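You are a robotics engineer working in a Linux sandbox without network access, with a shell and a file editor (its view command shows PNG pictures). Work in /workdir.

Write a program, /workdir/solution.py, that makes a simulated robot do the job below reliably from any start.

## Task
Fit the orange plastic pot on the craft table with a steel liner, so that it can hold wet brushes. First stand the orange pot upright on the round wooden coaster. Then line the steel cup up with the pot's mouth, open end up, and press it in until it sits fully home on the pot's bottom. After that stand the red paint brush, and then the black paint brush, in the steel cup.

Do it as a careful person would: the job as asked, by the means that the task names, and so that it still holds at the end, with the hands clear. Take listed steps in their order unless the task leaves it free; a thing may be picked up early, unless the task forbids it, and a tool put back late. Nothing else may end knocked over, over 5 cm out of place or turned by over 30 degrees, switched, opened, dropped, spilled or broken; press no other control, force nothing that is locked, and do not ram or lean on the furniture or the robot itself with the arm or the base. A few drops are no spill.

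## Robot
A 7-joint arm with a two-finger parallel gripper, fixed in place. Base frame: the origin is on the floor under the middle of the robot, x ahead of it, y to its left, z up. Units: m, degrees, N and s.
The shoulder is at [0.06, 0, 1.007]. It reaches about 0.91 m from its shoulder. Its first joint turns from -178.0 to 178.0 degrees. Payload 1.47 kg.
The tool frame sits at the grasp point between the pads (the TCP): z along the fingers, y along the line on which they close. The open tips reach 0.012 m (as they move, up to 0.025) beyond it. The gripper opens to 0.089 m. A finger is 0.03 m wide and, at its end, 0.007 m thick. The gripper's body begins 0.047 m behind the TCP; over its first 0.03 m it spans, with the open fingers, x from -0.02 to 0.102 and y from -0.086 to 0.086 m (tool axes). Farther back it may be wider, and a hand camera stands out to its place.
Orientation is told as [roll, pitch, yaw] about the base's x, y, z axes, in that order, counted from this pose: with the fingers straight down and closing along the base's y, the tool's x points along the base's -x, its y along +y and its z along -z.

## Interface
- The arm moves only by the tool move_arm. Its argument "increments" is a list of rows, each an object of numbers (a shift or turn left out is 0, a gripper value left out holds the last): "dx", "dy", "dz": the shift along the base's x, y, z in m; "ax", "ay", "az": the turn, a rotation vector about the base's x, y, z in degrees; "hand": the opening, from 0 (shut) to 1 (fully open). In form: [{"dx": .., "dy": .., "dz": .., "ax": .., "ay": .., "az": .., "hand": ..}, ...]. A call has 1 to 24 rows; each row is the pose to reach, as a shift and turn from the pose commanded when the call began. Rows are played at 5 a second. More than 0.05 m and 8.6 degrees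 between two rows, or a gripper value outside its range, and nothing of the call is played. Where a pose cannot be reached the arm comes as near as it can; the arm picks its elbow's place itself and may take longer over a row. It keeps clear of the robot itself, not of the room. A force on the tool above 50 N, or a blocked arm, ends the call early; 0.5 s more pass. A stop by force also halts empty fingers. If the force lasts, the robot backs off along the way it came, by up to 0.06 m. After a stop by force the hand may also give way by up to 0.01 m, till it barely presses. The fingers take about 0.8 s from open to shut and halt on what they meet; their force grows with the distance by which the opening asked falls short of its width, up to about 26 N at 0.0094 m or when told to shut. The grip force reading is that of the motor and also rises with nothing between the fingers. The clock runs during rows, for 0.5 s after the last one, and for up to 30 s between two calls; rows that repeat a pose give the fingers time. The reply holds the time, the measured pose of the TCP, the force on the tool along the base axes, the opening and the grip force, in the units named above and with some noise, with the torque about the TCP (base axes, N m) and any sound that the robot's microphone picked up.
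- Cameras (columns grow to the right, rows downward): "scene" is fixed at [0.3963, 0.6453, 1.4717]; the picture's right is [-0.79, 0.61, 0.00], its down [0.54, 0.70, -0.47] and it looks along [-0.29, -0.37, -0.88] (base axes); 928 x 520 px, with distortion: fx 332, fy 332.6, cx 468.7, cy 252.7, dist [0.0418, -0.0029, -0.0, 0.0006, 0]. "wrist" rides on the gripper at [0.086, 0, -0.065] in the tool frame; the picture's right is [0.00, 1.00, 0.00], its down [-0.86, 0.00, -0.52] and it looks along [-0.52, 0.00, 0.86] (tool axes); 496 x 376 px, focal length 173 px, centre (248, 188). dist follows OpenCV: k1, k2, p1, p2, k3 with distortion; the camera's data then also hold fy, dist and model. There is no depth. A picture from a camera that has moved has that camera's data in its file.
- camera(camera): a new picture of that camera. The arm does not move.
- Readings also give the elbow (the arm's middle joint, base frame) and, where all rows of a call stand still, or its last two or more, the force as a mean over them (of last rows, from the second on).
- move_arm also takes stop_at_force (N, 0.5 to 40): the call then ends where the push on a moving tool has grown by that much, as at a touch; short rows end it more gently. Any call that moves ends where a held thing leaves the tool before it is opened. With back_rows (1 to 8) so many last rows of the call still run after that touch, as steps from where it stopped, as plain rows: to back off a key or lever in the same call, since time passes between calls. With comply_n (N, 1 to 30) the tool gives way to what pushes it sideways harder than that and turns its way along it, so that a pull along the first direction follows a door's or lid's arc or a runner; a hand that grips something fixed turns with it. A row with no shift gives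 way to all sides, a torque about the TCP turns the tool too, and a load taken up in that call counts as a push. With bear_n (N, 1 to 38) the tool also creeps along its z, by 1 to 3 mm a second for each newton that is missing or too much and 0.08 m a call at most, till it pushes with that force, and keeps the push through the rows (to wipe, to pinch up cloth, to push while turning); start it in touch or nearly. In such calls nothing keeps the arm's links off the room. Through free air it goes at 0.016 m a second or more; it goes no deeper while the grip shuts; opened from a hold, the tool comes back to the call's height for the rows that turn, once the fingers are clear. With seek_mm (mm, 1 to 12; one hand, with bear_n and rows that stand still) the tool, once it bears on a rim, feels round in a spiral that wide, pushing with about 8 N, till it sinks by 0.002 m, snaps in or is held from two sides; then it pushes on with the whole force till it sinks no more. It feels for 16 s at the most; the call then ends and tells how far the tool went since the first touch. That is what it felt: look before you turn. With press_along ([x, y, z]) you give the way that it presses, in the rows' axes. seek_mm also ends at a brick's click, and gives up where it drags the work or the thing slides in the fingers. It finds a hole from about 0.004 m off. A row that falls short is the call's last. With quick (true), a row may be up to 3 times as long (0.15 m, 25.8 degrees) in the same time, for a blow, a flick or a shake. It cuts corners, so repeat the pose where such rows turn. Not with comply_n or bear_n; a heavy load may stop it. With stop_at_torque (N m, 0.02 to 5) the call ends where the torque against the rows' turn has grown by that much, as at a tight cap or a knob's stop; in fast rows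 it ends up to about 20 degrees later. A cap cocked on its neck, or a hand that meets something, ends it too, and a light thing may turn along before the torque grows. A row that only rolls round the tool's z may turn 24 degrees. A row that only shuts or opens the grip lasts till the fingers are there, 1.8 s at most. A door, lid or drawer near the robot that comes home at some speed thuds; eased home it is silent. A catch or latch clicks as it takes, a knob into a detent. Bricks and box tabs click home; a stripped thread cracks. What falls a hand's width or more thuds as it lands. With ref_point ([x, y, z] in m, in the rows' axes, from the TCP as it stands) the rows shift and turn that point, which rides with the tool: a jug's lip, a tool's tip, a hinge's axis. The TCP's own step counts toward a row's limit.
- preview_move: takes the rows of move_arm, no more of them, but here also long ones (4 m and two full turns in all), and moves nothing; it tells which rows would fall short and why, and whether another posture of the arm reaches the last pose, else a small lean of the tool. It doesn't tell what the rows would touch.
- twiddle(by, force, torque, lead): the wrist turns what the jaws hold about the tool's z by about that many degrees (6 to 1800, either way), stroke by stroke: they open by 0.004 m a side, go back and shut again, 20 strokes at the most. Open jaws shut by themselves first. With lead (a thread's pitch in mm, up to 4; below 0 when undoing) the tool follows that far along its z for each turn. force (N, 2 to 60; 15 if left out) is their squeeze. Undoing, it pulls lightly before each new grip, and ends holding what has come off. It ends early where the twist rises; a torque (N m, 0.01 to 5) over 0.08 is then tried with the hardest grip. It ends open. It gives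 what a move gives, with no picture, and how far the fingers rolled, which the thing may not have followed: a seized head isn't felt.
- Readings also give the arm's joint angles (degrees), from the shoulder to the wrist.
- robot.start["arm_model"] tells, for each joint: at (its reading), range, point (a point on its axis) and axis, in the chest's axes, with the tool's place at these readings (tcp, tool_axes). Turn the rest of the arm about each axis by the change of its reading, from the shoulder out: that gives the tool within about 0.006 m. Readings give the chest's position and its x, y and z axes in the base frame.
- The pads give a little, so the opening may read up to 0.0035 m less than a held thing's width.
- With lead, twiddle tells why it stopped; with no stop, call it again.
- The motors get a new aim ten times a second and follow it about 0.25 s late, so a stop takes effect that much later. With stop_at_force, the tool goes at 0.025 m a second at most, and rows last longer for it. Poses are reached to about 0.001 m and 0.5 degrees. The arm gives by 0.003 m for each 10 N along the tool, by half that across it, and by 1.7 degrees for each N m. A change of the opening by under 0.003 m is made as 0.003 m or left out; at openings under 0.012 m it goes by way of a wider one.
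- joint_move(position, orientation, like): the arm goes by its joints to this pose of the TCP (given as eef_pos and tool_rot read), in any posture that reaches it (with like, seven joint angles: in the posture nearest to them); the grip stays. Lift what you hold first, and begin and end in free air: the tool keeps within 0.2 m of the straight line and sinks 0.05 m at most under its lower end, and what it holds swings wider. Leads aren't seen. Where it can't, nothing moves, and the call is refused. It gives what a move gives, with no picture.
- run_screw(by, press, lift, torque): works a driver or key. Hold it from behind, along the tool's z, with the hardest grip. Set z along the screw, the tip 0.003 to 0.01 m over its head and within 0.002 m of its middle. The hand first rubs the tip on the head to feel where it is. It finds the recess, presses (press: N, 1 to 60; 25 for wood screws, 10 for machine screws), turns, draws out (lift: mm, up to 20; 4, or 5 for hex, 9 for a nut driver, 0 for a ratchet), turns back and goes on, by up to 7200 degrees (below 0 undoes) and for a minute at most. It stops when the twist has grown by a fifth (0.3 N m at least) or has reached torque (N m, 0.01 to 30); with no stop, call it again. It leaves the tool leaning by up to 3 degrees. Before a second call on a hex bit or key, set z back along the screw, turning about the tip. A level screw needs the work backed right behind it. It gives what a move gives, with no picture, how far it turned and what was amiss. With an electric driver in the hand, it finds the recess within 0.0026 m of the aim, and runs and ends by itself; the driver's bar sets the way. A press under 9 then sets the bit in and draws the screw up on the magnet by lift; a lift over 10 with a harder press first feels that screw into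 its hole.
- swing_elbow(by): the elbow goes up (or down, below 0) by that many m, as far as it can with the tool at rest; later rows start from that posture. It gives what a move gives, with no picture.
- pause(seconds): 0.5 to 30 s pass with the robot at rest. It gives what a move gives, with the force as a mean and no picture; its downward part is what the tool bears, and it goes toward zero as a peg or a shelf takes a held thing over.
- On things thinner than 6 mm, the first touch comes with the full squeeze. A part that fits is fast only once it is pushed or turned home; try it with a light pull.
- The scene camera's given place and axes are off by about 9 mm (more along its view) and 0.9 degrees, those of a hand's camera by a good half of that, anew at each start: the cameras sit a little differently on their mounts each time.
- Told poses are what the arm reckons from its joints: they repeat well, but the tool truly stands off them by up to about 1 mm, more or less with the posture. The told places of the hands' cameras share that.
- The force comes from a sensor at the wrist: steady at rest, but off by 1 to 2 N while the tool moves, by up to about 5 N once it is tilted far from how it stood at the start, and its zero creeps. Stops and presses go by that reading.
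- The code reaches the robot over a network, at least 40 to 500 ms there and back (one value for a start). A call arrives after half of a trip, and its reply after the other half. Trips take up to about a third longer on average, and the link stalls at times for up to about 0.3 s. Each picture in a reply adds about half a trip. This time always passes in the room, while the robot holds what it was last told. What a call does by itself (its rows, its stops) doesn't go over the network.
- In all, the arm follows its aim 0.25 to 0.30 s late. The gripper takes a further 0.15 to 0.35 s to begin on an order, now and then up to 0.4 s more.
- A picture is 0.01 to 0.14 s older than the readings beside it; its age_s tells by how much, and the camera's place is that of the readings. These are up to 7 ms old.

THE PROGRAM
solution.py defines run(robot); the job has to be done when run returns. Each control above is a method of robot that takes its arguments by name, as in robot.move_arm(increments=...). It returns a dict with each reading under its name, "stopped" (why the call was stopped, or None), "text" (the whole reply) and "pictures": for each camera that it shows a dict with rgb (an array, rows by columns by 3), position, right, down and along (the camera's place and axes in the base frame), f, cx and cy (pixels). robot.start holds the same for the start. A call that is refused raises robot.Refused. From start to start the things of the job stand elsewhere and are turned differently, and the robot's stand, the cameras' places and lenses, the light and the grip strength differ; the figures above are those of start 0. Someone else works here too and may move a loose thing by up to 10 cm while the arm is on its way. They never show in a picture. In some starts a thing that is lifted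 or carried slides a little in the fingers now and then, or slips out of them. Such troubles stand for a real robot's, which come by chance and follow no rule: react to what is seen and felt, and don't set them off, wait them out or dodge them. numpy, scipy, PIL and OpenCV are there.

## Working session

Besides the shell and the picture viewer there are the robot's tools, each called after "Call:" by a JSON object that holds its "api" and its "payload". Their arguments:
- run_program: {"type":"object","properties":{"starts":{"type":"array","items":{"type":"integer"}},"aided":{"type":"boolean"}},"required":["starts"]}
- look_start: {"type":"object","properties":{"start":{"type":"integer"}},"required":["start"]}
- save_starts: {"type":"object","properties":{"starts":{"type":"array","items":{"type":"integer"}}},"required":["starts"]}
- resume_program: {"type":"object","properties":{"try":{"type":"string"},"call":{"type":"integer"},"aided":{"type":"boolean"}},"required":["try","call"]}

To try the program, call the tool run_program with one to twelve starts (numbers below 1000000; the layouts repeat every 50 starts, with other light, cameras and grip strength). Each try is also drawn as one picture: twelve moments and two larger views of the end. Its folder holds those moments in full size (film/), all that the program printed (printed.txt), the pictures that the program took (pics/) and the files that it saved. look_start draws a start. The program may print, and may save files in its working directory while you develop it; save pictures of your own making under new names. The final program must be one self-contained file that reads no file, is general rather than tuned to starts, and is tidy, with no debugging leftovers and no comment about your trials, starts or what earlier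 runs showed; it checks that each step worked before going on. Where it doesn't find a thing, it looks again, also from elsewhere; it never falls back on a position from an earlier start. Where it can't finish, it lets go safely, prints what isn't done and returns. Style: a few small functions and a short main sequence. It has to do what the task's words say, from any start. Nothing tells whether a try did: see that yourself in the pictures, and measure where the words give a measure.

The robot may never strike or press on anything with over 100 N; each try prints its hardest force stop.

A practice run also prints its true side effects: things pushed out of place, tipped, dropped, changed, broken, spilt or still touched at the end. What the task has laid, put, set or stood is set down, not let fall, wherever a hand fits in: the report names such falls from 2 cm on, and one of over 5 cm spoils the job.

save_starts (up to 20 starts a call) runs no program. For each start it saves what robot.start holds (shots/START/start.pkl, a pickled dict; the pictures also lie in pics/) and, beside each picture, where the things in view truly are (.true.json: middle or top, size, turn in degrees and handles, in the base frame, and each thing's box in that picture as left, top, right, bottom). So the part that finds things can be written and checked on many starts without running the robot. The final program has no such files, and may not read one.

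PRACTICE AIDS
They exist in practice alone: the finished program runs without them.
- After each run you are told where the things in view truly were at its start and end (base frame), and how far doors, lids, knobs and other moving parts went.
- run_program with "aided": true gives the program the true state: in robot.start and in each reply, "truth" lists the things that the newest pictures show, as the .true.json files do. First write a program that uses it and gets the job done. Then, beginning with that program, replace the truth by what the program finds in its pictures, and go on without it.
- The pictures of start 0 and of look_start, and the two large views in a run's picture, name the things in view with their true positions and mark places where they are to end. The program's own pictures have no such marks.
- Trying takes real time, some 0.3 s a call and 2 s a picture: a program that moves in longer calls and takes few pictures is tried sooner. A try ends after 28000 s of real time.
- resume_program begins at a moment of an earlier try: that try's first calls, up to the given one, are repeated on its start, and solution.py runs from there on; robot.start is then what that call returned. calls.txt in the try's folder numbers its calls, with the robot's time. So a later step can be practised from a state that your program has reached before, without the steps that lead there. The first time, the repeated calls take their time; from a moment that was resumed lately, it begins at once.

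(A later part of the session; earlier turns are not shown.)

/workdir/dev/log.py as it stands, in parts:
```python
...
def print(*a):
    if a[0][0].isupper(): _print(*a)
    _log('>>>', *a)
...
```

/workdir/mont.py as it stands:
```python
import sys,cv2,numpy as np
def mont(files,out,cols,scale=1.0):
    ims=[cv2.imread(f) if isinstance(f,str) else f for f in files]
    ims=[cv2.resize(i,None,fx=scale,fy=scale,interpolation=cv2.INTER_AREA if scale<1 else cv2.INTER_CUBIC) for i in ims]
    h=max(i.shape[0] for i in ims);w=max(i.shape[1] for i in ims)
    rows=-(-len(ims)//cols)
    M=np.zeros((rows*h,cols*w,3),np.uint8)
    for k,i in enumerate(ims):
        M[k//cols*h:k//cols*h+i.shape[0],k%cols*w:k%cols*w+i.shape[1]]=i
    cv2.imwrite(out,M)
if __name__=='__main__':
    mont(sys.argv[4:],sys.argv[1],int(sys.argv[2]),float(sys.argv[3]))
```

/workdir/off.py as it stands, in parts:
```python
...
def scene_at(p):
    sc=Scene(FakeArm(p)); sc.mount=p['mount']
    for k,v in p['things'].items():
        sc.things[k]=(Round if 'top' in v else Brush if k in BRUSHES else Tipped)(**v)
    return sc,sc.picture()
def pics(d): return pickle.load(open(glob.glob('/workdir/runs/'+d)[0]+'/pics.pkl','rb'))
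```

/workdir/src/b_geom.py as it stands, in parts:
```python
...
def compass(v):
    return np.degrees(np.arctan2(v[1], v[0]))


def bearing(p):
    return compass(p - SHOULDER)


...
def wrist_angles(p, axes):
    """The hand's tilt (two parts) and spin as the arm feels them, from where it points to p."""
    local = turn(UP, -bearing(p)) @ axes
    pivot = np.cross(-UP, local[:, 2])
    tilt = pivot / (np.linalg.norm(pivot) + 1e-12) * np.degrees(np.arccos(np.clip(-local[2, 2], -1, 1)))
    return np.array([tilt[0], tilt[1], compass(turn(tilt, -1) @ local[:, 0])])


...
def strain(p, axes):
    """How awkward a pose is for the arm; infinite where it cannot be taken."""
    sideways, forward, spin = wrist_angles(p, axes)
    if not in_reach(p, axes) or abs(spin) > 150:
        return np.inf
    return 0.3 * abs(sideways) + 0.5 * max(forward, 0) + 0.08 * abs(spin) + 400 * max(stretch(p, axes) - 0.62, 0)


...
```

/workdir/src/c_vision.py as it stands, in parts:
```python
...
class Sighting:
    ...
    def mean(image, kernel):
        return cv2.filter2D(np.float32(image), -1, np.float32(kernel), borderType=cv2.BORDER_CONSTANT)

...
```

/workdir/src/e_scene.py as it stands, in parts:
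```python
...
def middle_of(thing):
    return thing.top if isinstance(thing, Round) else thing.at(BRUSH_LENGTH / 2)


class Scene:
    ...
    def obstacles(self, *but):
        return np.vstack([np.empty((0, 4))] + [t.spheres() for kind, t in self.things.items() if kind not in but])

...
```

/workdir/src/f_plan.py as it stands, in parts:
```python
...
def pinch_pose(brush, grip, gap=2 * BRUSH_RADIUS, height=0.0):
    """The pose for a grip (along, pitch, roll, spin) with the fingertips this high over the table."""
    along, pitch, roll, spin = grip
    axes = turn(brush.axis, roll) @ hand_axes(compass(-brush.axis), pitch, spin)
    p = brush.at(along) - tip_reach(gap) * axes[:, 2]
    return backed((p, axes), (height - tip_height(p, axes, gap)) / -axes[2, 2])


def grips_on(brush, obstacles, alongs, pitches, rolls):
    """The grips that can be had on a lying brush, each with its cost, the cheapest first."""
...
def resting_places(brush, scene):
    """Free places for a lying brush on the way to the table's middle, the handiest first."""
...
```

```bash
cd /workdir; cat src/f_plan.py src/g_steps.py; cat dev/log.py; cat off.py ed.py lg.sh pv.py t6.py; ls runs
```

```text
# ---------------------------------------------------------------- choosing poses

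GRIP_DEPTH = {"pot": 0.028, "cup": 0.012}     # how far the fingertips reach down the outer wall
PINCH_GAP = 0.028                             # the opening with which the fingers come down round a brush


def crowding(room):
    """What it costs to have only this much room; infinite where it is too little."""
    return np.inf if room < 0.003 else 2000 * max(0.025 - room, 0)


def vessel_pose(kind, top, heading, tilt):
    axes = hand_axes(heading, tilt)
    return top - GRIP_DEPTH[kind] * UP - tip_reach(2 * RADIUS[kind]) * axes[:, 2], axes


def best_heading(kind, top, tilt, lift, obstacles):
    """The cheapest way to hold a vessel at top and lift it: its cost and the heading's offset."""
    def cost(offset):
        pose = vessel_pose(kind, top, bearing(top) + offset, tilt)
        return (max(strain(*pose), strain(*raised(pose, lift)))
                + crowding(hand_room([pose, backed(pose, 0.04)], FULL_GAP, obstacles)))
    return min((cost(offset), offset) for offset in range(-90, 91, 15))


def plan_vessel(vessel, goal, lift, obstacles):
    """The one tilt and the two headings with which to take a vessel and to set it down at goal."""
    plans = []
    for tilt in range(0, 61, 5):
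        (here, take), (there, put) = (best_heading(vessel.kind, top, tilt, height, obstacles)
                                      for top, height in ((vessel.top, 0.04), (goal, lift)))
        plans.append((here + there + 0.5 * tilt, tilt, take, put))
    if min(plans)[0] == np.inf:
        raise Trouble(f"there is no way to carry the {NAME[vessel.kind]}")
    return min(plans)[1:]


def pinch_pose(brush, grip, gap=2 * BRUSH_RADIUS, height=0.0):
    """The pose for a grip (along, pitch, roll, spin) with the fingertips this high over the table."""
    along, pitch, roll, spin = grip
    axes = turn(brush.axis, roll) @ hand_axes(compass(-brush.axis), pitch, spin)
    p = brush.at(along) - tip_reach(gap) * axes[:, 2]
    return backed((p, axes), (height - tip_height(p, axes, gap)) / -axes[2, 2])


def grips_on(brush, obstacles, alongs, pitches, rolls):
    """The grips that can be had on a lying brush, each with its cost, the cheapest first."""
    found = []
    for grip in product(alongs, pitches, rolls, (0, 180)):
        pose = pinch_pose(brush, grip)
        cost = max(strain(*pose), strain(*raised(pose, 0.03))) + abs(grip[2]) + 0.05 * grip[3]
        if cost < np.inf:
            cost += crowding(hand_room([pose, backed(pose, 0.05)], PINCH_GAP, obstacles))
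        if cost < np.inf:
            found.append((cost, grip))
    return sorted(found)


def in_hand(brush, pose):
    return Brush(brush.kind, (brush.end - pose[0]) @ pose[1], brush.axis @ pose[1])


def stands_for(held, scene, count):
    """The cheapest poses that stand a held brush on the cup's floor, leaning almost on the rim."""
    pot, rise = scene["pot"], HEIGHT["pot"] - CUP_FLOOR
    neighbours = np.vstack([np.empty((0, 4))] + [scene[kind].spheres() for kind in BRUSHES
                                                 if kind != held.kind and scene.at_pot(kind)])
    across = unit(np.cross(held.axis, [0.0, 0.0, 1.0]))
    own = np.column_stack([held.axis, across, np.cross(held.axis, across)])
    options = []
    for lean, side in product((12, 20), bearing(pot.top) + np.arange(0, 360, 30)):
        axis = turn(toward(side + 90), lean) @ UP
        end = pot.foot + CUP_FLOOR * UP + (0.028 - rise * np.tan(np.radians(lean))) * toward(side)
        squeeze = 3000 * max(0.012 - room_between(Brush(held.kind, end, axis).spheres(), neighbours), 0)
        for swing in range(0, 360, 20):
            across = turn(axis, swing) @ toward(side + 90)
            axes = np.column_stack([axis, across, np.cross(axis, across)]) @ own.T
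            pose = end - axes @ held.end, axes
            if tilt_of(axes) < 82:
                cost = max(strain(*pose), strain(*raised(pose, rise + 0.02)))
                options.append((cost + squeeze + lean + 0.4 * tilt_of(axes), pose))
    obstacles, chosen = scene.obstacles(held.kind), []
    for cost, pose in sorted(options, key=lambda option: option[0]):
        if cost == np.inf or len(chosen) >= count and cost >= chosen[count - 1][0]:
            break
        path = [pose, backed(pose, 0.04)] + [raised(pose, h) for h in (0.03, 0.06, 0.09)]
        cost += crowding(min(hand_room(path, 0.03, neighbours), hand_room(path, 0.03, obstacles) + 0.005))
        if cost < np.inf:
            chosen = sorted(chosen + [(cost, pose)], key=lambda option: option[0])
    return chosen[:count]


def standing_grips(brush, scene):
    """Grips from which a lying brush can go straight into the cup, each with its pose there, the best first."""
    grips = grips_on(brush, scene.obstacles(brush.kind), [0.135], range(-10, 41, 10), range(-20, 21, 5))
    stands, plans = {}, []
    for cost, grip in grips:
        key = grip[1], grip[3]
        if key not in stands:
            stands[key] = stands_for(in_hand(brush, pinch_pose(brush, grip)), scene, 1)
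        plans += [(cost + more, grip, pose) for more, pose in stands[key]]
    return [plan[1:] for plan in sorted(plans, key=lambda plan: plan[0])]


def resting_places(brush, scene):
    """Free places for a lying brush on the way to the table's middle, the handiest first."""
    obstacles, here, places = scene.obstacles(brush.kind), middle_of(brush), []
    for share, swing in product(np.linspace(0.2, 1, 5), range(-180, 180, 30)):
        middle = here + share * (scene.table_middle - here) * [1, 1, 0]
        axis = turn(UP, swing) @ brush.axis
        moved = Brush(brush.kind, middle - BRUSH_LENGTH / 2 * axis, axis)
        pose = pinch_pose(moved, (0.135, 20, 0, 0))
        cost = (strain(*pose) + crowding(hand_room([pose], PINCH_GAP, obstacles)) + 0.05 * abs(swing)
                + crowding(room_between(moved.spheres(), obstacles) - 0.02) + 50 * apart(middle, here))
        places.append((cost, moved))
    return [moved for cost, moved in sorted(places, key=lambda place: place[0]) if cost < np.inf]


# ---------------------------------------------------------------- the steps

def approach(scene, kind, pose_for):
    """Hover just short of the pose for a thing, and make sure from there that it has not moved."""
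    for _ in range(3):
        was = scene[kind]
        scene.arm.travel(backed(pose_for(was), 0.05), scene.obstacles())
        if not scene.spot(kind, scene.picture()):
            raise Trouble(f"the {NAME[kind]} is no longer in its place")
        if np.abs(scene[kind].spheres() - was.spheres()).max() < 0.008:
            return scene[kind]
        raise Trouble(f"the {NAME[kind]} has been moved")


def pick_vessel(scene, kind, offset, tilt):
    arm = scene.arm

    def pose_for(vessel):
        return vessel_pose(kind, vessel.top, bearing(vessel.top) + offset, tilt)

    arm.open_to(FULL_GAP)
    vessel = approach(scene, kind, pose_for)
    arm.line(backed(pose_for(vessel), GRIP_DEPTH[kind] + 0.012))
    if arm.feel(pose_for(vessel), 3, 0.005):
        raise Trouble(f"the fingers met something at the {NAME[kind]}")
    arm.take(vessel, 2 * RADIUS[kind])
    arm.line(raised(arm.pose, 0.02), 0.01)


def hover_over(scene, carried, target, pose_for, stand_off):
    """Carry the load toward a target till the target is seen where it was thought to be."""
    for _ in range(4):
        was = scene[target]
        p, axes = pose_for(was)
        scene.arm.travel(drawn_in(p - stand_off * unit(axes[:, 0] * [1, 1, 0]), axes), scene.obstacles(carried))
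        if not scene.spot(target, scene.picture()):
            raise Trouble(f"the {NAME[target]} is no longer in its place")
        if apart(middle_of(scene[target]), middle_of(was)) < 0.008:
            return pose_for(scene[target])
    raise Trouble(f"the {NAME[target]} does not keep still")


def stand_pot(scene):
    arm, rise = scene.arm, HEIGHT["pot"] * UP
    coaster, pot = scene.locate("coaster"), scene.locate("pot")
    inside = [kind for kind in ("pot", "cup") if scene.at_pot(kind)]
    tilt, take, put = plan_vessel(pot, coaster.top + rise, 0.025, scene.obstacles(*inside))
    pick_vessel(scene, "pot", take, tilt)
    above = hover_over(scene, "pot", "coaster", lambda coaster: raised(
        vessel_pose("pot", coaster.top + rise, bearing(coaster.top) + put, tilt), 0.025), 0.04)
    arm.line(above)
    if not arm.feel(raised(above, -0.031), 3, 0.003):
        raise Trouble("the pot did not come down on the coaster")
    scene.things["pot"] = Round("pot", scene["coaster"].top + rise)
    arm.let_go()


def insert_cup(scene):
    """Let the cup down into the pot till the fingertips that hold it meet the pot's rim."""
    arm, lift = scene.arm, HEIGHT["cup"] - GRIP_DEPTH["cup"] + 0.02
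    pot, cup = scene["pot"], scene.locate("cup")
    tilt, take, put = plan_vessel(cup, pot.top + GRIP_DEPTH["cup"] * UP, lift, scene.obstacles("pot", "cup"))
    pick_vessel(scene, "cup", take, tilt)
    above = hover_over(scene, "cup", "pot", lambda pot: raised(
        vessel_pose("cup", pot.top + GRIP_DEPTH["cup"] * UP, bearing(pot.top) + put, tilt), lift), 0.07)
    arm.line(above)
    touched = arm.feel(raised(above, -lift - 0.005), 3)
    if not touched or above[0][2] - arm.pose[0][2] < lift - 0.015:
        raise Trouble("the cup did not go into the pot")
    scene.things["cup"] = Round("cup", scene["pot"].top - CUP_SINK * UP)
    arm.let_go()


def press_cup(scene):
    """Push on the cup's rim with the shoulders of the half-open fingers till it sinks no more."""
    arm = scene.arm

    def pose_for(pot, tilt):
        axes = hand_axes(bearing(pot.top), tilt)
        return pot.top - CUP_SINK * UP - 0.017 * axes[:, 2], axes

    tilt = next(t for t in range(0, 91, 3) if in_reach(*raised(pose_for(scene["pot"], t), 0.03)))
    arm.open_to(FULL_GAP)
    home = pose_for(approach(scene, "pot", lambda pot: backed(pose_for(pot, tilt), 0.01)), tilt)
    arm.open_to(0.038)
    arm.line(raised(home, 0.03))
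    for force in (15, 35):
        touched = arm.feel(raised(home, -0.015), force, 0.003)
        short = arm.pose[0][2] - home[0][2]
        print("press", tilt, force, touched, round(short * 1e3, 1), arm.state["force"])
        if short < 0.006:
            break
    arm.line(raised(arm.pose, 0.004))
    arm.open_to(0.02)
    arm.line(raised(home, 0.05))
    if not touched or short >= 0.006:
        raise Trouble("the cup does not sit on the pot's bottom")
    scene.pressed = True


def line_pot(scene):
    if not scene.at_pot("cup"):
        insert_cup(scene)
    press_cup(scene)


def pick_brush(scene, kind, grip):
    """Feel for the table on both sides of a brush; a rolled hand has to follow it down as it shuts."""
    arm = scene.arm
    arm.open_to(PINCH_GAP)
    brush = approach(scene, kind, lambda brush: pinch_pose(brush, grip, PINCH_GAP))
    arm.line(pinch_pose(brush, grip, PINCH_GAP, 0.018))
    for gap in (PINCH_GAP, 0.019, 0.013) if abs(grip[2]) > 5 else (PINCH_GAP,):
        arm.open_to(gap)
        arm.feel(pinch_pose(brush, grip, gap, -0.003), 3, 0.002)
        if tip_height(*arm.pose, gap) > 0.004:
            raise Trouble(f"the fingers met something at the {NAME[kind]}")
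    if abs(grip[2]) > 15:
        arm.play([backed(arm.pose, -0.0012)])
    arm.take(brush, 2 * BRUSH_RADIUS)
    held = in_hand(brush, arm.pose)
    arm.line(raised(arm.pose, 0.03), 0.01)
    return held


def set_down(arm, pose, obstacles):
    """Bring the load over a pose, lower it till it touches, and let go."""
    arm.travel(raised(pose, 0.03), obstacles)
    arm.feel(raised(pose, -0.003), 3, 0.003)
    arm.let_go()


def bring_brush_near(scene, kind):
    """Lay a brush that cannot be taken the right way where it can."""
    arm, brush, obstacles = scene.arm, scene[kind], scene.obstacles(kind)
    grips = grips_on(brush, obstacles, (0.03, 0.06, 0.1, 0.135, 0.16), range(-45, 46, 15), range(-32, 33, 4))
    grips.sort(key=lambda option: option[0] + 100 * abs(option[1][0] - BRUSH_LENGTH / 2))
    for (_, grip), place in product(grips[:5], resting_places(brush, scene)[:12]):
        take, put = pinch_pose(brush, grip), pinch_pose(place, grip)
        if strain(*put) + crowding(hand_room([put], PINCH_GAP, obstacles)) < np.inf and arm.can_follow(
                arm.route(take, obstacles), sweep(raised(take, 0.03), put, 0.03)):
            print("relay", grip)
            pick_brush(scene, kind, grip)
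            scene.things[kind] = place
            return set_down(arm, put, obstacles)
    raise Trouble(f"the {NAME[kind]} is out of reach")


def stand_brush(scene, kind):
    arm, lift = scene.arm, HEIGHT["pot"] - CUP_FLOOR + 0.02
    brush, obstacles = scene.locate(kind), scene.obstacles(kind)
    for grip, stand in standing_grips(brush, scene)[:8]:
        take = pinch_pose(brush, grip)
        if arm.can_follow(arm.route(take, obstacles), sweep(raised(take, 0.1), stand, 0.03)):
            break
    else:
        return bring_brush_near(scene, kind)
    held = pick_brush(scene, kind, grip)
    scene.picture()
    for _, stand in stands_for(held, scene, 8):
        route = arm.route(raised(stand, lift), obstacles)
        if arm.can_follow(route, [stand]):
            break
    else:
        raise Trouble(f"there is no way to stand the {NAME[kind]}")
    print(kind, grip, np.round(wrist_angles(*take)), np.round(wrist_angles(*stand)))
    arm.follow(route)
    scene.picture()
    touched = arm.feel(raised(stand, -0.004), 2)
    print("stand", touched, round((arm.pose[0][2] - stand[0][2]) * 1e3, 1))
    if arm.pose[0][2] - stand[0][2] > 0.03:
        raise Trouble(f"the {NAME[kind]} did not go into the cup")
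    scene.things[kind] = Brush(kind, arm.pose[0] + arm.pose[1] @ held.end, arm.pose[1] @ held.axis)
    arm.let_go()


def recover(scene):
    """Put back what the fingers still hold, and take the hand up and clear."""
    arm = scene.arm
    if arm.load is not None:
        arm.line(raised(arm.pose, 0.1))
        set_down(arm, arm.taken_at, scene.obstacles())
    arm.play(straight(arm.pose, raised(backed(arm.pose, 0.03), 0.05), 0.02))


STEPS = (("stand the pot on the coaster", lambda scene: scene.at_pot("coaster", 0.012), stand_pot),
         ("press the cup into the pot", lambda scene: scene.pressed, line_pot),
         ("stand the red brush in the cup", lambda scene: scene.at_pot("red"), lambda scene: stand_brush(scene, "red")),
         ("stand the black brush in the cup", lambda scene: scene.at_pot("black"), lambda scene: stand_brush(scene, "black")))


def run(robot):
    scene = Scene(Arm(robot))
    left = STEPS
    for _ in range(9):
        try:
            if scene.table_middle is None:
                scene.calibrate()
            else:
                scene.inspect()
            left = [step for step in STEPS if not step[1](scene)]
            if not left:
                print("Done.")
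                return
            left[0][2](scene)
        except (Trouble, robot.Refused) as trouble:
            print(f"Trying to {left[0][0]}: {trouble}.")
            recover(scene)
    print("Not done: " + "; ".join(step[0] for step in left) + ".")


# ---- development logging (not part of the final program)
import pickle as _pk
_run, _spot, _picture, _fit_mount = run, Scene.spot, Scene.picture, fit_mount
_LOG, _PICS = [], []
def _log(*a): _LOG.append(' '.join(str(x) for x in a))
class _Rob:
    def __init__(s, r): s._r, s.start, s.Refused, s.n, s.truth, s.clock = r, r.start, r.Refused, 0, None, 0
    def __getattr__(s, k):
        def f(**kw):
            o = getattr(s._r, k)(**kw); s.n += 1
            if o.get('truth') and k == 'camera': s.truth = o['truth']
            s.clock = o.get('clock', s.clock)
            if k == 'camera': s.shot = o['pictures']['wrist']
            elif k == 'preview_move': _log(s.n, 'preview', o['text'][:300].replace('\n', ' '))
            else: _log(s.n, k, len(kw.get('increments', [])), {a: b for a, b in kw.items() if a not in ('increments', 'position', 'orientation', 'like')}, 't', o.get('clock'), o.get('eef_pos'), 'gap', o.get('finger_gap'), 'F', o.get('force'), 'J', o.get('joint angles'), 'elb', o.get('elbow'), o.get('stopped') or '', [l for l in o['text'].split('\n') if 'sound' in l or 'heard' in l] or '')
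            return o
        return f
def _pic(self):
    p = _picture(self); r = self.arm.robot
    _PICS.append(dict(n=r.n, shot=r.shot, truth=r.truth, pose=self.arm.pose, gap=self.arm.gap, load=self.arm.load, mount=self.mount, things=dict((k, vars(t)) for k, t in self.things.items())))
    _log(r.n, 'PICTURE', len(_PICS) - 1)
    for t in (r.truth or []):
        if t['name'] in ('pencil cup', 'steel cup', 'wooden coaster', 'paint brush'):
            c = np.array(t['centre']); p0, R = self.arm.pose
            if self.arm.load is not None and np.linalg.norm(c - p0) < .1: _log('     near hand', t['name'], np.round((c - p0) @ R, 4), 'tilt', t.get('tilt'))
    return p
def _sp(self, kind, picture, *a):
    s = _spot(self, kind, picture, *a); e = ''
    if s and self.arm.robot.truth:
        nm = dict(pot='pencil cup', cup='steel cup', coaster='wooden coaster').get(kind, 'paint brush')
        e = 'err %.1f' % (1e3 * min([apart(np.array(t['centre']), middle_of(s.thing)) for t in self.arm.robot.truth if t['name'] == nm] or [9]))
    _log('     spot', kind, s and '%.2f %s r%.1f' % (s.score, np.round(middle_of(s.thing), 4), s.radius * 1e3), s and kind in BRUSHES and np.round(s.thing.axis, 2) or '' if False else '', e)
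    return s
def fit_mount(groups):
    m, r = _fit_mount(groups); _log('     mount', [len(g) for g in groups], np.round(m[:3] * 1e3, 1), np.round(m[3:], 2), round(r, 2)); return m, r
Scene.spot, Scene.picture = _sp, _pic
_print = print
def print(*a):
    if a[0][0].isupper(): _print(*a)
    _log('>>>', *a)
def run(robot):
    try: _run(_Rob(robot))
    finally:
        open('log.txt', 'w').write('\n'.join(_LOG)); _pk.dump(_PICS, open('pics.pkl', 'wb'))
import glob,pickle,json,sys,time
exec(''.join(open(f).read() for f in sorted(glob.glob('/workdir/src/[a-g]_*.py'))))
class FakeArm:
    def __init__(s,p): s.pose,s.gap,s.load,s.robot,s.p=p['pose'],p['gap'],p['load'],s,p
    def camera(s,camera): return {'pictures':{'wrist':s.p['shot']}}
def scene_at(p):
    sc=Scene(FakeArm(p)); sc.mount=p['mount']
    for k,v in p['things'].items():
        sc.things[k]=(Round if 'top' in v else Brush if k in BRUSHES else Tipped)(**v)
    return sc,sc.picture()
def pics(d): return pickle.load(open(glob.glob('/workdir/runs/'+d)[0]+'/pics.pkl','rb'))
def sub(f,a,b):
    f='/workdir/src/'+f; s=open(f).read(); assert s.count(a)==1,(f,a[:60],s.count(a)); open(f,'w').write(s.replace(a,b))
#!/bin/sh
# compact view of a run's log
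sed -e 's/ J \[[^]]*\]//' -e 's/ elb \[[^]]*\]//' -e 's/move_arm/mv/' -e 's/ {} / /' "$@"
import sys,pickle,cv2,numpy as np
from mont import mont
# pv.py out cols scale run:idx,idx ...
ims=[]
for a in sys.argv[4:]:
    d,ix=a.split(':'); import glob; d=glob.glob('runs/%s*'%d)[0] if '_' not in d else 'runs/'+d
    P=pickle.load(open(d+'/pics.pkl','rb'))
    for i in ix.split(','):
        im=P[int(i)]['shot']['rgb'][:,:,::-1].copy(); cv2.putText(im,d[5:]+' #'+i,(3,14),0,.45,(0,255,0),1); ims.append(im)
mont(ims,sys.argv[1],int(sys.argv[2]),float(sys.argv[3]))
exec(''.join(open(f).read() for f in sorted(__import__('glob').glob('src/[a-f]_*.py'))))
import json,time,sys
for st in range(30):
    T=json.load(open(f'shots/{st}/pics/000_scene.true.json'))['things']
    sc=Scene(None)
    for k,t in zip(NAME,T):
        c=np.array(t['centre'])
        sc.things[k]=Round(k,np.array([*c[:2],TABLE+HEIGHT[k]])) if k in HEIGHT else Brush(k,c-.1*toward(t['yaw']),toward(t['yaw']))
    sc.table_middle=np.mean([middle_of(t) for t in sc.things.values()],axis=0)
    t0=time.time()
    o='%2d pot %s'%(st,plan_vessel(sc['pot'],sc['coaster'].top+.095*UP,.025,sc.obstacles('pot')))
    sc.things['pot']=Round('pot',sc['coaster'].top+.095*UP)
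    o+=' cup %s'%(plan_vessel(sc['cup'],sc['pot'].top+.012*UP,.083,sc.obstacles('pot','cup')),)
    sc.things['cup']=Round('cup',sc['pot'].top-CUP_SINK*UP)
    for k in BRUSHES:
        P=standing_grips(sc[k],sc)
        if not P:
            g=grips_on(sc[k],sc.obstacles(k),(0.03, 0.06, 0.1, 0.135, 0.16), range(-45, 46, 15), range(-32, 33, 4))
            pl=resting_places(sc[k],sc); o+=' RELAY %s r%.2f'%(g[0][1],apart(middle_of(pl[0]),SHOULDER)); sc.things[k]=pl[0]
            P=standing_grips(sc[k],sc)
        g,pose=P[0]; h=in_hand(sc[k],pinch_pose(sc[k],g))
        b=Brush(k,pose[0]+pose[1]@h.end,pose[1]@h.axis)
        o+=' | %s %s %s lean %.0f@%.0f room %.0f'%(g[1:],np.round(wrist_angles(*pinch_pose(sc[k],g))).astype(int),np.round(wrist_angles(*pose)).astype(int),np.degrees(np.arccos(b.axis[2])),(compass(b.axis)-bearing(sc['pot'].top)+180)%360-180,1e3*hand_room([pose],.03,sc.obstacles(k)))
        sc.things[k]=b
    print(o,'%.1fs'%(time.time()-t0))
003_start13
004_start13
005_start13
006_start13
007_start13
008_start0
008_start1
008_start11
008_start12
008_start15
008_start2
008_start22
008_start24
008_start27
008_start3
008_start8
008_start9
009_start1
010_start23
011_start0
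011_start1
012_start1
013_start0
013_start1
014_start0
014_start2
014_start3
014_start4
014_start5
014_start6
015_start12
015_start24
015_start3
015_start5
015_start6
015_start7
015_start8
015_start9
```

View /workdir/start0/pics/000_scene.png

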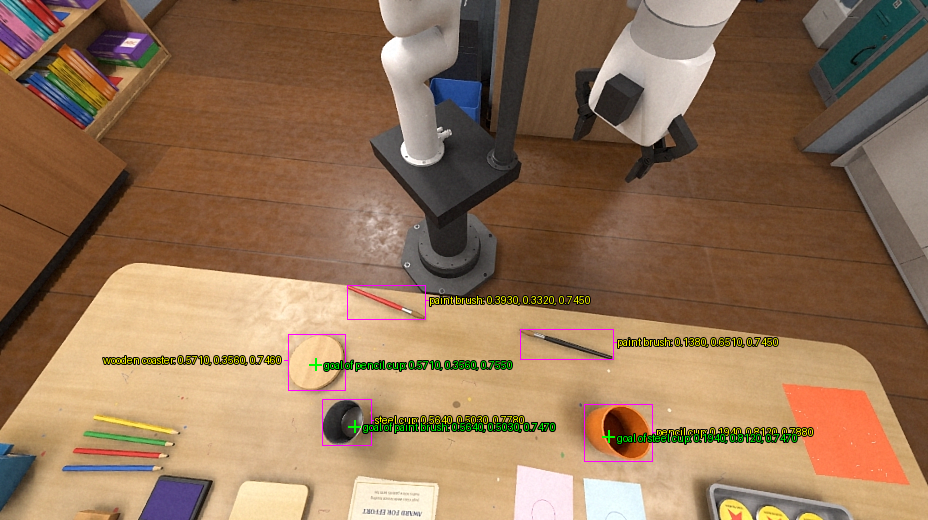

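```bash
cd /workdir; ls runs/015_start3 runs/015_start3/film; ./lg.sh runs/015_start3/log.txt | cut -c1-220 | tail -120
```

```text
runs/015_start3:
calls.txt
film
film.png
log.txt
pics
pics.pkl
printed.txt
solution.py

runs/015_start3/film:
00_0s.png
01_12s.png
02_30s.png
03_45s.png
04_61s.png
05_75s.png
06_92s.png
07_105s.png
08_126s.png
09_144s.png
10_172s.png
11_191s.png
51 mv 3 t 82.9 [0.517, 0.5945, 0.8776] gap 0.0377 F [0.1, 0.0, 0.5]  
52 mv 16 {'stop_at_force': 15} t 86.8 [0.5184, 0.5971, 0.8475] gap 0.0377 F [-0.2, -0.1, 1.3] stopped in row 16: the force on the tool changed by as much as was asked; the commanded pose now lies on the row's line, as fa
>>> press 12 15 True -0.1 [-0.2, -0.1, 1.3]
53 mv 2 t 87.8 [0.5186, 0.5971, 0.8505] gap 0.0377 F [0.0, 0.3, 0.1]  
54 mv 1 t 89.3 [0.5186, 0.5971, 0.8505] gap 0.0195 F [0.1, 0.4, 0.2]  
55 mv 4 t 90.7 [0.517, 0.5946, 0.8976] gap 0.0195 F [-0.1, 0.4, 0.2]  
56 mv 1 t 92.3 [0.5171, 0.5947, 0.898] gap 0.0889 F [0.0, 0.4, 0.2]  
57 mv 6 t 94.3 [0.4931, 0.564, 1.0405] gap 0.0889 F [-0.3, 0.2, -0.2]  
58 joint_move 0 t 96.4 [0.4388, 0.4925, 1.0414] gap 0.0889 F [0.2, 1.1, 0.4]  
59 PICTURE 14
     spot pot 0.73 [0.5199 0.5976 0.847 ] r40.5  err 1.2
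     spot coaster 0.73 [0.5203 0.5942 0.752 ] r52.8  err 3.8
     spot cup 1.00 [0.5199 0.5976 0.831 ] r0.0  err 2.7
60 joint_move 0 t 98.8 [0.516, 0.1773, 1.041] gap 0.0889 F [-0.6, 0.8, 0.0]  
61 PICTURE 15
     spot red 1.00 [0.6042 0.2155 0.7453] r0.0  err 1.9
62 preview every row is in reach
63 mv 1 t 100.9 [0.516, 0.1771, 1.041] gap 0.0283 F [-0.6, 0.9, 0.1]  
64 mv 11 t 103.7 [0.6518, 0.2111, 0.8158] gap 0.0283 F [-0.3, -0.4, -0.2]  
65 PICTURE 16
     spot red 1.00 [0.6049 0.2157 0.7453] r0.0  err 1.2
66 mv 3 t 105.1 [0.6462, 0.2118, 0.7854] gap 0.0283 F [0.1, -0.4, -0.1]  
67 mv 1 t 105.9 [0.6462, 0.212, 0.7856] gap 0.0283 F [0.1, -0.3, -0.1]  
68 mv 12 {'stop_at_force': 3} t 108.9 [0.6441, 0.2122, 0.7671] gap 0.0283 F [-0.2, -0.4, 0.4] stopped in row 12: the force on the tool changed by as much as was asked; the commanded pose now lies on the row's line, as fa
69 mv 1 t 110.3 [0.6443, 0.2121, 0.7675] gap 0.0112 F [0.5, -0.6, 0.8]  
70 mv 5 t 111.6 [0.6441, 0.2121, 0.7973] gap 0.0 F [-0.2, -0.4, 0.1] stopped in row 5: the held thing left the tool; the commanded pose is now the measured one 
>>> Trying to stand the red brush in the cup: it slipped out of the fingers.
71 mv 5 t 113.2 [0.6489, 0.2119, 0.8773] gap 0.0 F [-0.1, -0.3, -0.2]  
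72 mv 1 t 115.0 [0.6489, 0.2119, 0.8771] gap 0.0889 F [-0.1, -0.2, -0.3]  
73 mv 6 t 117.0 [0.6289, 0.2045, 1.0405] gap 0.0889 F [-0.3, -0.2, -0.3]  
74 joint_move 0 t 119.2 [0.4396, 0.4934, 1.0402] gap 0.0889 F [0.5, 1.1, 0.6]  
75 PICTURE 17
     spot pot 0.69 [0.5205 0.598  0.847 ] r40.5  err 0.5
     spot coaster 0.62 [0.521  0.5947 0.752 ] r53.1  err 3.3
     spot cup 1.00 [0.5205 0.598  0.831 ] r0.0  err 2.1
76 joint_move 0 t 121.6 [0.519, 0.1825, 1.0405] gap 0.0889 F [-0.9, 0.8, 0.2]  
77 PICTURE 18
     spot red 0.97 [0.6046 0.2126 0.7453] r0.0  err 2.5
78 preview every row is in reach
79 mv 1 t 123.6 [0.5193, 0.1822, 1.0408] gap 0.0281 F [-0.7, 0.8, -0.2]  
80 mv 11 t 126.5 [0.6519, 0.2084, 0.8157] gap 0.0281 F [-0.1, -0.3, -0.1]  
81 PICTURE 19
     spot red 0.98 [0.6056 0.2127 0.7453] r0.0  err 1.5
82 mv 3 t 127.8 [0.6481, 0.2084, 0.7852] gap 0.0281 F [-0.1, -0.3, -0.2]  
83 mv 1 t 128.7 [0.6481, 0.2086, 0.7856] gap 0.0281 F [-0.1, -0.5, -0.2]  
84 mv 12 {'stop_at_force': 3} t 131.7 [0.6439, 0.2092, 0.7671] gap 0.0283 F [-0.4, -0.4, 0.3] stopped in row 12: the force on the tool changed by as much as was asked; the commanded pose now lies on the row's line, as fa
85 mv 1 t 133.1 [0.6446, 0.2101, 0.7695] gap 0.0112 F [-0.4, 0.8, 2.9]  
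86 mv 5 t 134.7 [0.6442, 0.2091, 0.7976] gap 0.0112 F [0.0, -0.2, -0.2]  
87 mv 2 t 135.8 [0.6443, 0.2106, 0.7992] gap 0.0112 F [0.0, 0.1, -0.2]  
88 PICTURE 20
     near hand paint brush [-0.0338  0.0001  0.0295] tilt 27
89 preview every row is in reach
>>> red (0.135, 10, 0, 180) [  4.   9. -25.] [ -0. -68.  -0.]
90 mv 24 t 141.7 [0.5677, 0.5442, 1.0096] gap 0.0112 F [0.2, 2.4, 0.1]  
91 mv 6 t 143.8 [0.5287, 0.6097, 1.008] gap 0.0112 F [0.1, 2.5, 0.2]  
92 PICTURE 21
     near hand paint brush [-0.0336  0.0003  0.0292] tilt 79
93 mv 24 {'stop_at_force': 2} t 149.3 [0.5278, 0.6101, 0.9145] gap 0.0112 F [0.1, 2.6, -0.1]  
94 mv 6 {'stop_at_force': 2} t 151.0 [0.5291, 0.6104, 0.9013] gap 0.0112 F [0.4, 2.7, 0.9] stopped in row 5: the force on the tool changed by as much as was asked; the commanded pose now lies on the row's line, as far al
>>> stand True 2.2
95 mv 1 t 152.3 [0.5291, 0.6105, 0.9012] gap 0.0307 F [0.2, 2.6, 0.3]  
96 mv 4 t 153.7 [0.5001, 0.574, 0.92] gap 0.0307 F [0.0, 2.4, 0.3]  
97 mv 1 t 155.5 [0.5003, 0.5741, 0.9199] gap 0.0889 F [0.1, 2.4, 0.3]  
98 mv 5 t 157.3 [0.5005, 0.5736, 1.0414] gap 0.0889 F [0.1, 2.6, 0.0]  
99 joint_move 0 t 160.8 [0.4403, 0.4933, 1.0406] gap 0.0889 F [0.0, 1.0, 0.4]  
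100 PICTURE 22
     spot pot 0.73 [0.5202 0.5979 0.847 ] r40.5  err 0.8
     spot coaster 0.69 [0.5208 0.5949 0.752 ] r53.3  err 3.1
     spot cup 0.72 [0.5202 0.5979 0.831 ] r0.0  err 1.2
     spot red 0.94 [0.5379 0.625  0.8479] r0.0  err 0.9
101 joint_move 0 t 162.3 [0.3696, 0.6088, 1.0404] gap 0.0889 F [-0.2, 1.3, 0.2]  
102 PICTURE 23
     spot black 0.97 [0.422  0.6909 0.7453] r0.0  err 1.1
>>> Trying to stand the black brush in the cup: the black brush is out of reach.
103 mv 5 t 164.5 [0.3634, 0.5948, 1.1171] gap 0.0889 F [0.1, 1.3, 0.3]  
104 joint_move 0 t 166.5 [0.4395, 0.4939, 1.0419] gap 0.0889 F [0.0, 1.2, 0.5]  
105 PICTURE 24
     spot pot 0.66 [0.5199 0.5986 0.847 ] r40.1  err 1.2
     spot coaster 0.71 [0.5215 0.5964 0.752 ] r54.6  err 1.6
     spot cup 0.71 [0.5199 0.5986 0.831 ] r0.0  err 0.4
     spot red 0.95 [0.538  0.6255 0.8481] r0.0  err 1.2
106 joint_move 0 t 168.8 [0.3803, 0.6078, 1.0406] gap 0.0889 F [0.1, 1.3, 0.2]  
107 PICTURE 25
     spot black 0.96 [0.4212 0.6907 0.7453] r0.0  err 1.5
>>> Trying to stand the black brush in the cup: the black brush is out of reach.
108 mv 5 t 171.6 [0.3727, 0.5963, 1.1165] gap 0.0889 F [0.3, 1.2, 0.2]  
109 joint_move 0 t 173.7 [0.4392, 0.4948, 1.0407] gap 0.0889 F [-0.3, 0.9, 0.4]  
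110 PICTURE 26
     spot pot 0.75 [0.5199 0.5981 0.847 ] r40.6  err 1.1
     spot coaster 0.78 [0.5211 0.5975 0.752 ] r55.4  err 0.5
     spot cup 0.69 [0.5199 0.5981 0.831 ] r0.0  err 0.9
     spot red 0.90 [0.5376 0.6252 0.8479] r0.0  err 0.7
111 joint_move 0 t 175.4 [0.3772, 0.6108, 1.0411] gap 0.0889 F [0.1, 1.2, 0.6]  
112 PICTURE 27
     spot black 0.96 [0.4215 0.6908 0.7453] r0.0  err 1.3
>>> Trying to stand the black brush in the cup: the black brush is out of reach.
113 mv 5 t 178.2 [0.3721, 0.596, 1.1166] gap 0.0889 F [0.2, 1.3, 0.5]  
114 joint_move 0 t 179.6 [0.4394, 0.4931, 1.0404] gap 0.0889 F [-0.3, 1.2, 0.4]  
115 PICTURE 28
     spot pot 0.76 [0.5202 0.5982 0.847 ] r40.5  err 0.9
     spot coaster 0.78 [0.521  0.5964 0.752 ] r54.5  err 1.6
     spot cup 0.73 [0.5202 0.5982 0.831 ] r0.0  err 0.8
     spot red 0.94 [0.5381 0.6253 0.8482] r0.0  err 1.1
116 joint_move 0 t 181.9 [0.3795, 0.6089, 1.041] gap 0.0889 F [0.3, 1.1, 0.5]  
117 PICTURE 29
     spot black 0.97 [0.4216 0.6911 0.7453] r0.0  err 1.0
>>> Trying to stand the black brush in the cup: the black brush is out of reach.
118 mv 5 t 184.7 [0.3717, 0.5959, 1.1163] gap 0.0889 F [0.1, 1.2, 0.4]  
119 joint_move 0 t 186.0 [0.4396, 0.4933, 1.0411] gap 0.0889 F [0.4, 1.2, 0.4]  
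120 PICTURE 30
     spot pot 0.70 [0.5197 0.5981 0.847 ] r40.4  err 1.3
     spot coaster 0.82 [0.5208 0.5947 0.752 ] r53.3  err 3.3
     spot cup 0.70 [0.5197 0.5981 0.831 ] r0.0  err 1.0
     spot red 0.97 [0.5384 0.6249 0.8484] r0.0  err 1.4
121 joint_move 0 t 188.3 [0.3796, 0.6089, 1.0403] gap 0.0889 F [0.2, 1.1, 0.4]  
122 PICTURE 31
     spot black 0.96 [0.4214 0.691  0.7453] r0.0  err 1.2
>>> Trying to stand the black brush in the cup: the black brush is out of reach.
123 mv 5 t 191.1 [0.3723, 0.5963, 1.1161] gap 0.0889 F [0.2, 1.2, 0.2]  
>>> Not done: stand the black brush in the cup.
```

```bash
cd /workdir; python3 pv.py /tmp/a.png 2 1.6 015_start3:22,23 015_start24:-2,-1; cat > t8.py <<'E'
from off import *
for d in ('015_start3','015_start24'):
    P=pics(d); sc,pic=scene_at(P[-1])
    sc0,_=scene_at(P[6]); sc.table_middle=np.mean([middle_of(t) for t in sc0.things.values()],axis=0)
    print(d,{k:np.round(middle_of(t),3) for k,t in sc.things.items()},sc.table_middle)
    b=sc['black']; print(b, bearing(middle_of(b)), compass(b.axis))
    ob=sc.obstacles('black')
    g=grips_on(b,ob,(0.03, 0.06, 0.1, 0.135, 0.16), range(-45, 46, 15), range(-32, 33, 4))
    for c,x in g[:12]: print(round(c,1),x,np.round(wrist_angles(*pinch_pose(b,x))))
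    pl=resting_places(b,sc); print(len(pl))
    for p in pl[:12]: print(np.round(middle_of(p),3),round(compass(p.axis)),[round(strain(*pinch_pose(p,x))) if strain(*pinch_pose(p,x))<np.inf else None for c,x in g[:5]])
E
python3 t8.py
```

```text
015_start3 {'cup': array([0.52 , 0.598, 0.831]), 'red': array([0.538, 0.625, 0.848]), 'coaster': array([0.521, 0.595, 0.752]), 'black': array([0.422, 0.691, 0.745]), 'pot': array([0.52 , 0.598, 0.847])} [0.4893423  0.53603135 0.77852   ]
Brush(kind='black', end=array([0.3791927 , 0.60049372, 0.7453    ]), axis=array([0.42412417, 0.90560405, 0.        ])) 62.378467201502524 64.9047610452398
9.4 (0.06, -15, 0, 180) [  1. -15.   3.]
9.4 (0.03, -15, 0, 180) [  1. -15.   3.]
10.6 (0.135, -30, 0, 180) [  1. -30.   2.]
10.7 (0.1, -30, 0, 180) [  1. -30.   3.]
10.7 (0.06, -30, 0, 180) [  1. -30.   3.]
10.7 (0.03, -30, 0, 180) [  1. -30.   3.]
14.5 (0.06, -15, -4, 180) [ -3. -15.   3.]
14.5 (0.03, -15, -4, 180) [ -3. -15.   3.]
14.9 (0.03, -15, 4, 180) [  5. -15.   2.]
16.2 (0.1, -15, 0, 180) [  1. -15.   3.]
17.0 (0.03, 0, 0, 180) [ 0. -0.  3.]
17.8 (0.03, -30, -4, 180) [ -2. -30.   4.]
2
[0.435 0.66  0.745] -145 [None, None, None, None, None]
[0.435 0.66  0.745] -115 [None, None, None, None, None]
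015_start24 {'cup': array([0.335, 0.568, 0.831]), 'red': array([0.351, 0.597, 0.849]), 'coaster': array([0.335, 0.562, 0.752]), 'pot': array([0.335, 0.568, 0.847]), 'black': array([0.205, 0.823, 0.745])} [0.37902605 0.56028702 0.77852   ]
Brush(kind='black', end=array([0.28556202, 0.76399922, 0.7453    ]), axis=array([-0.80607895,  0.59180801,  0.        ])) 80.01314501523589 143.7145847441363
55.2 (0.06, -15, -20, 0) [   6.  -24. -111.]
58.6 (0.06, -15, -24, 0) [   5.  -28. -110.]
60.8 (0.06, -15, -20, 180) [  6. -24.  69.]
64.4 (0.06, -15, -24, 180) [  5. -28.  70.]
65.3 (0.06, -15, -28, 0) [   3.  -31. -110.]
68.1 (0.03, 0, -24, 0) [  -9.  -22. -112.]
69.3 (0.1, -15, -28, 0) [   2.  -31. -112.]
71.1 (0.06, -15, -28, 180) [  3. -31.  70.]
72.9 (0.03, 0, -28, 0) [ -11.  -26. -112.]
73.6 (0.03, 0, -24, 180) [ -9. -22.  68.]
74.7 (0.1, -15, -28, 180) [  2. -31.  68.]
74.7 (0.1, -15, -32, 0) [   0.  -35. -112.]
6
[0.24  0.771 0.745] -96 [None, None, None, None, None]
[0.24  0.771 0.745] -126 [None, None, None, None, None]
[0.275 0.718 0.745] -126 [None, None, None, None, None]
[0.275 0.718 0.745] -156 [None, None, None, None, None]
[0.309 0.665 0.745] 174 [12, 12, 15, 16, 12]
[0.309 0.665 0.745] -156 [None, None, None, None, None]
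```

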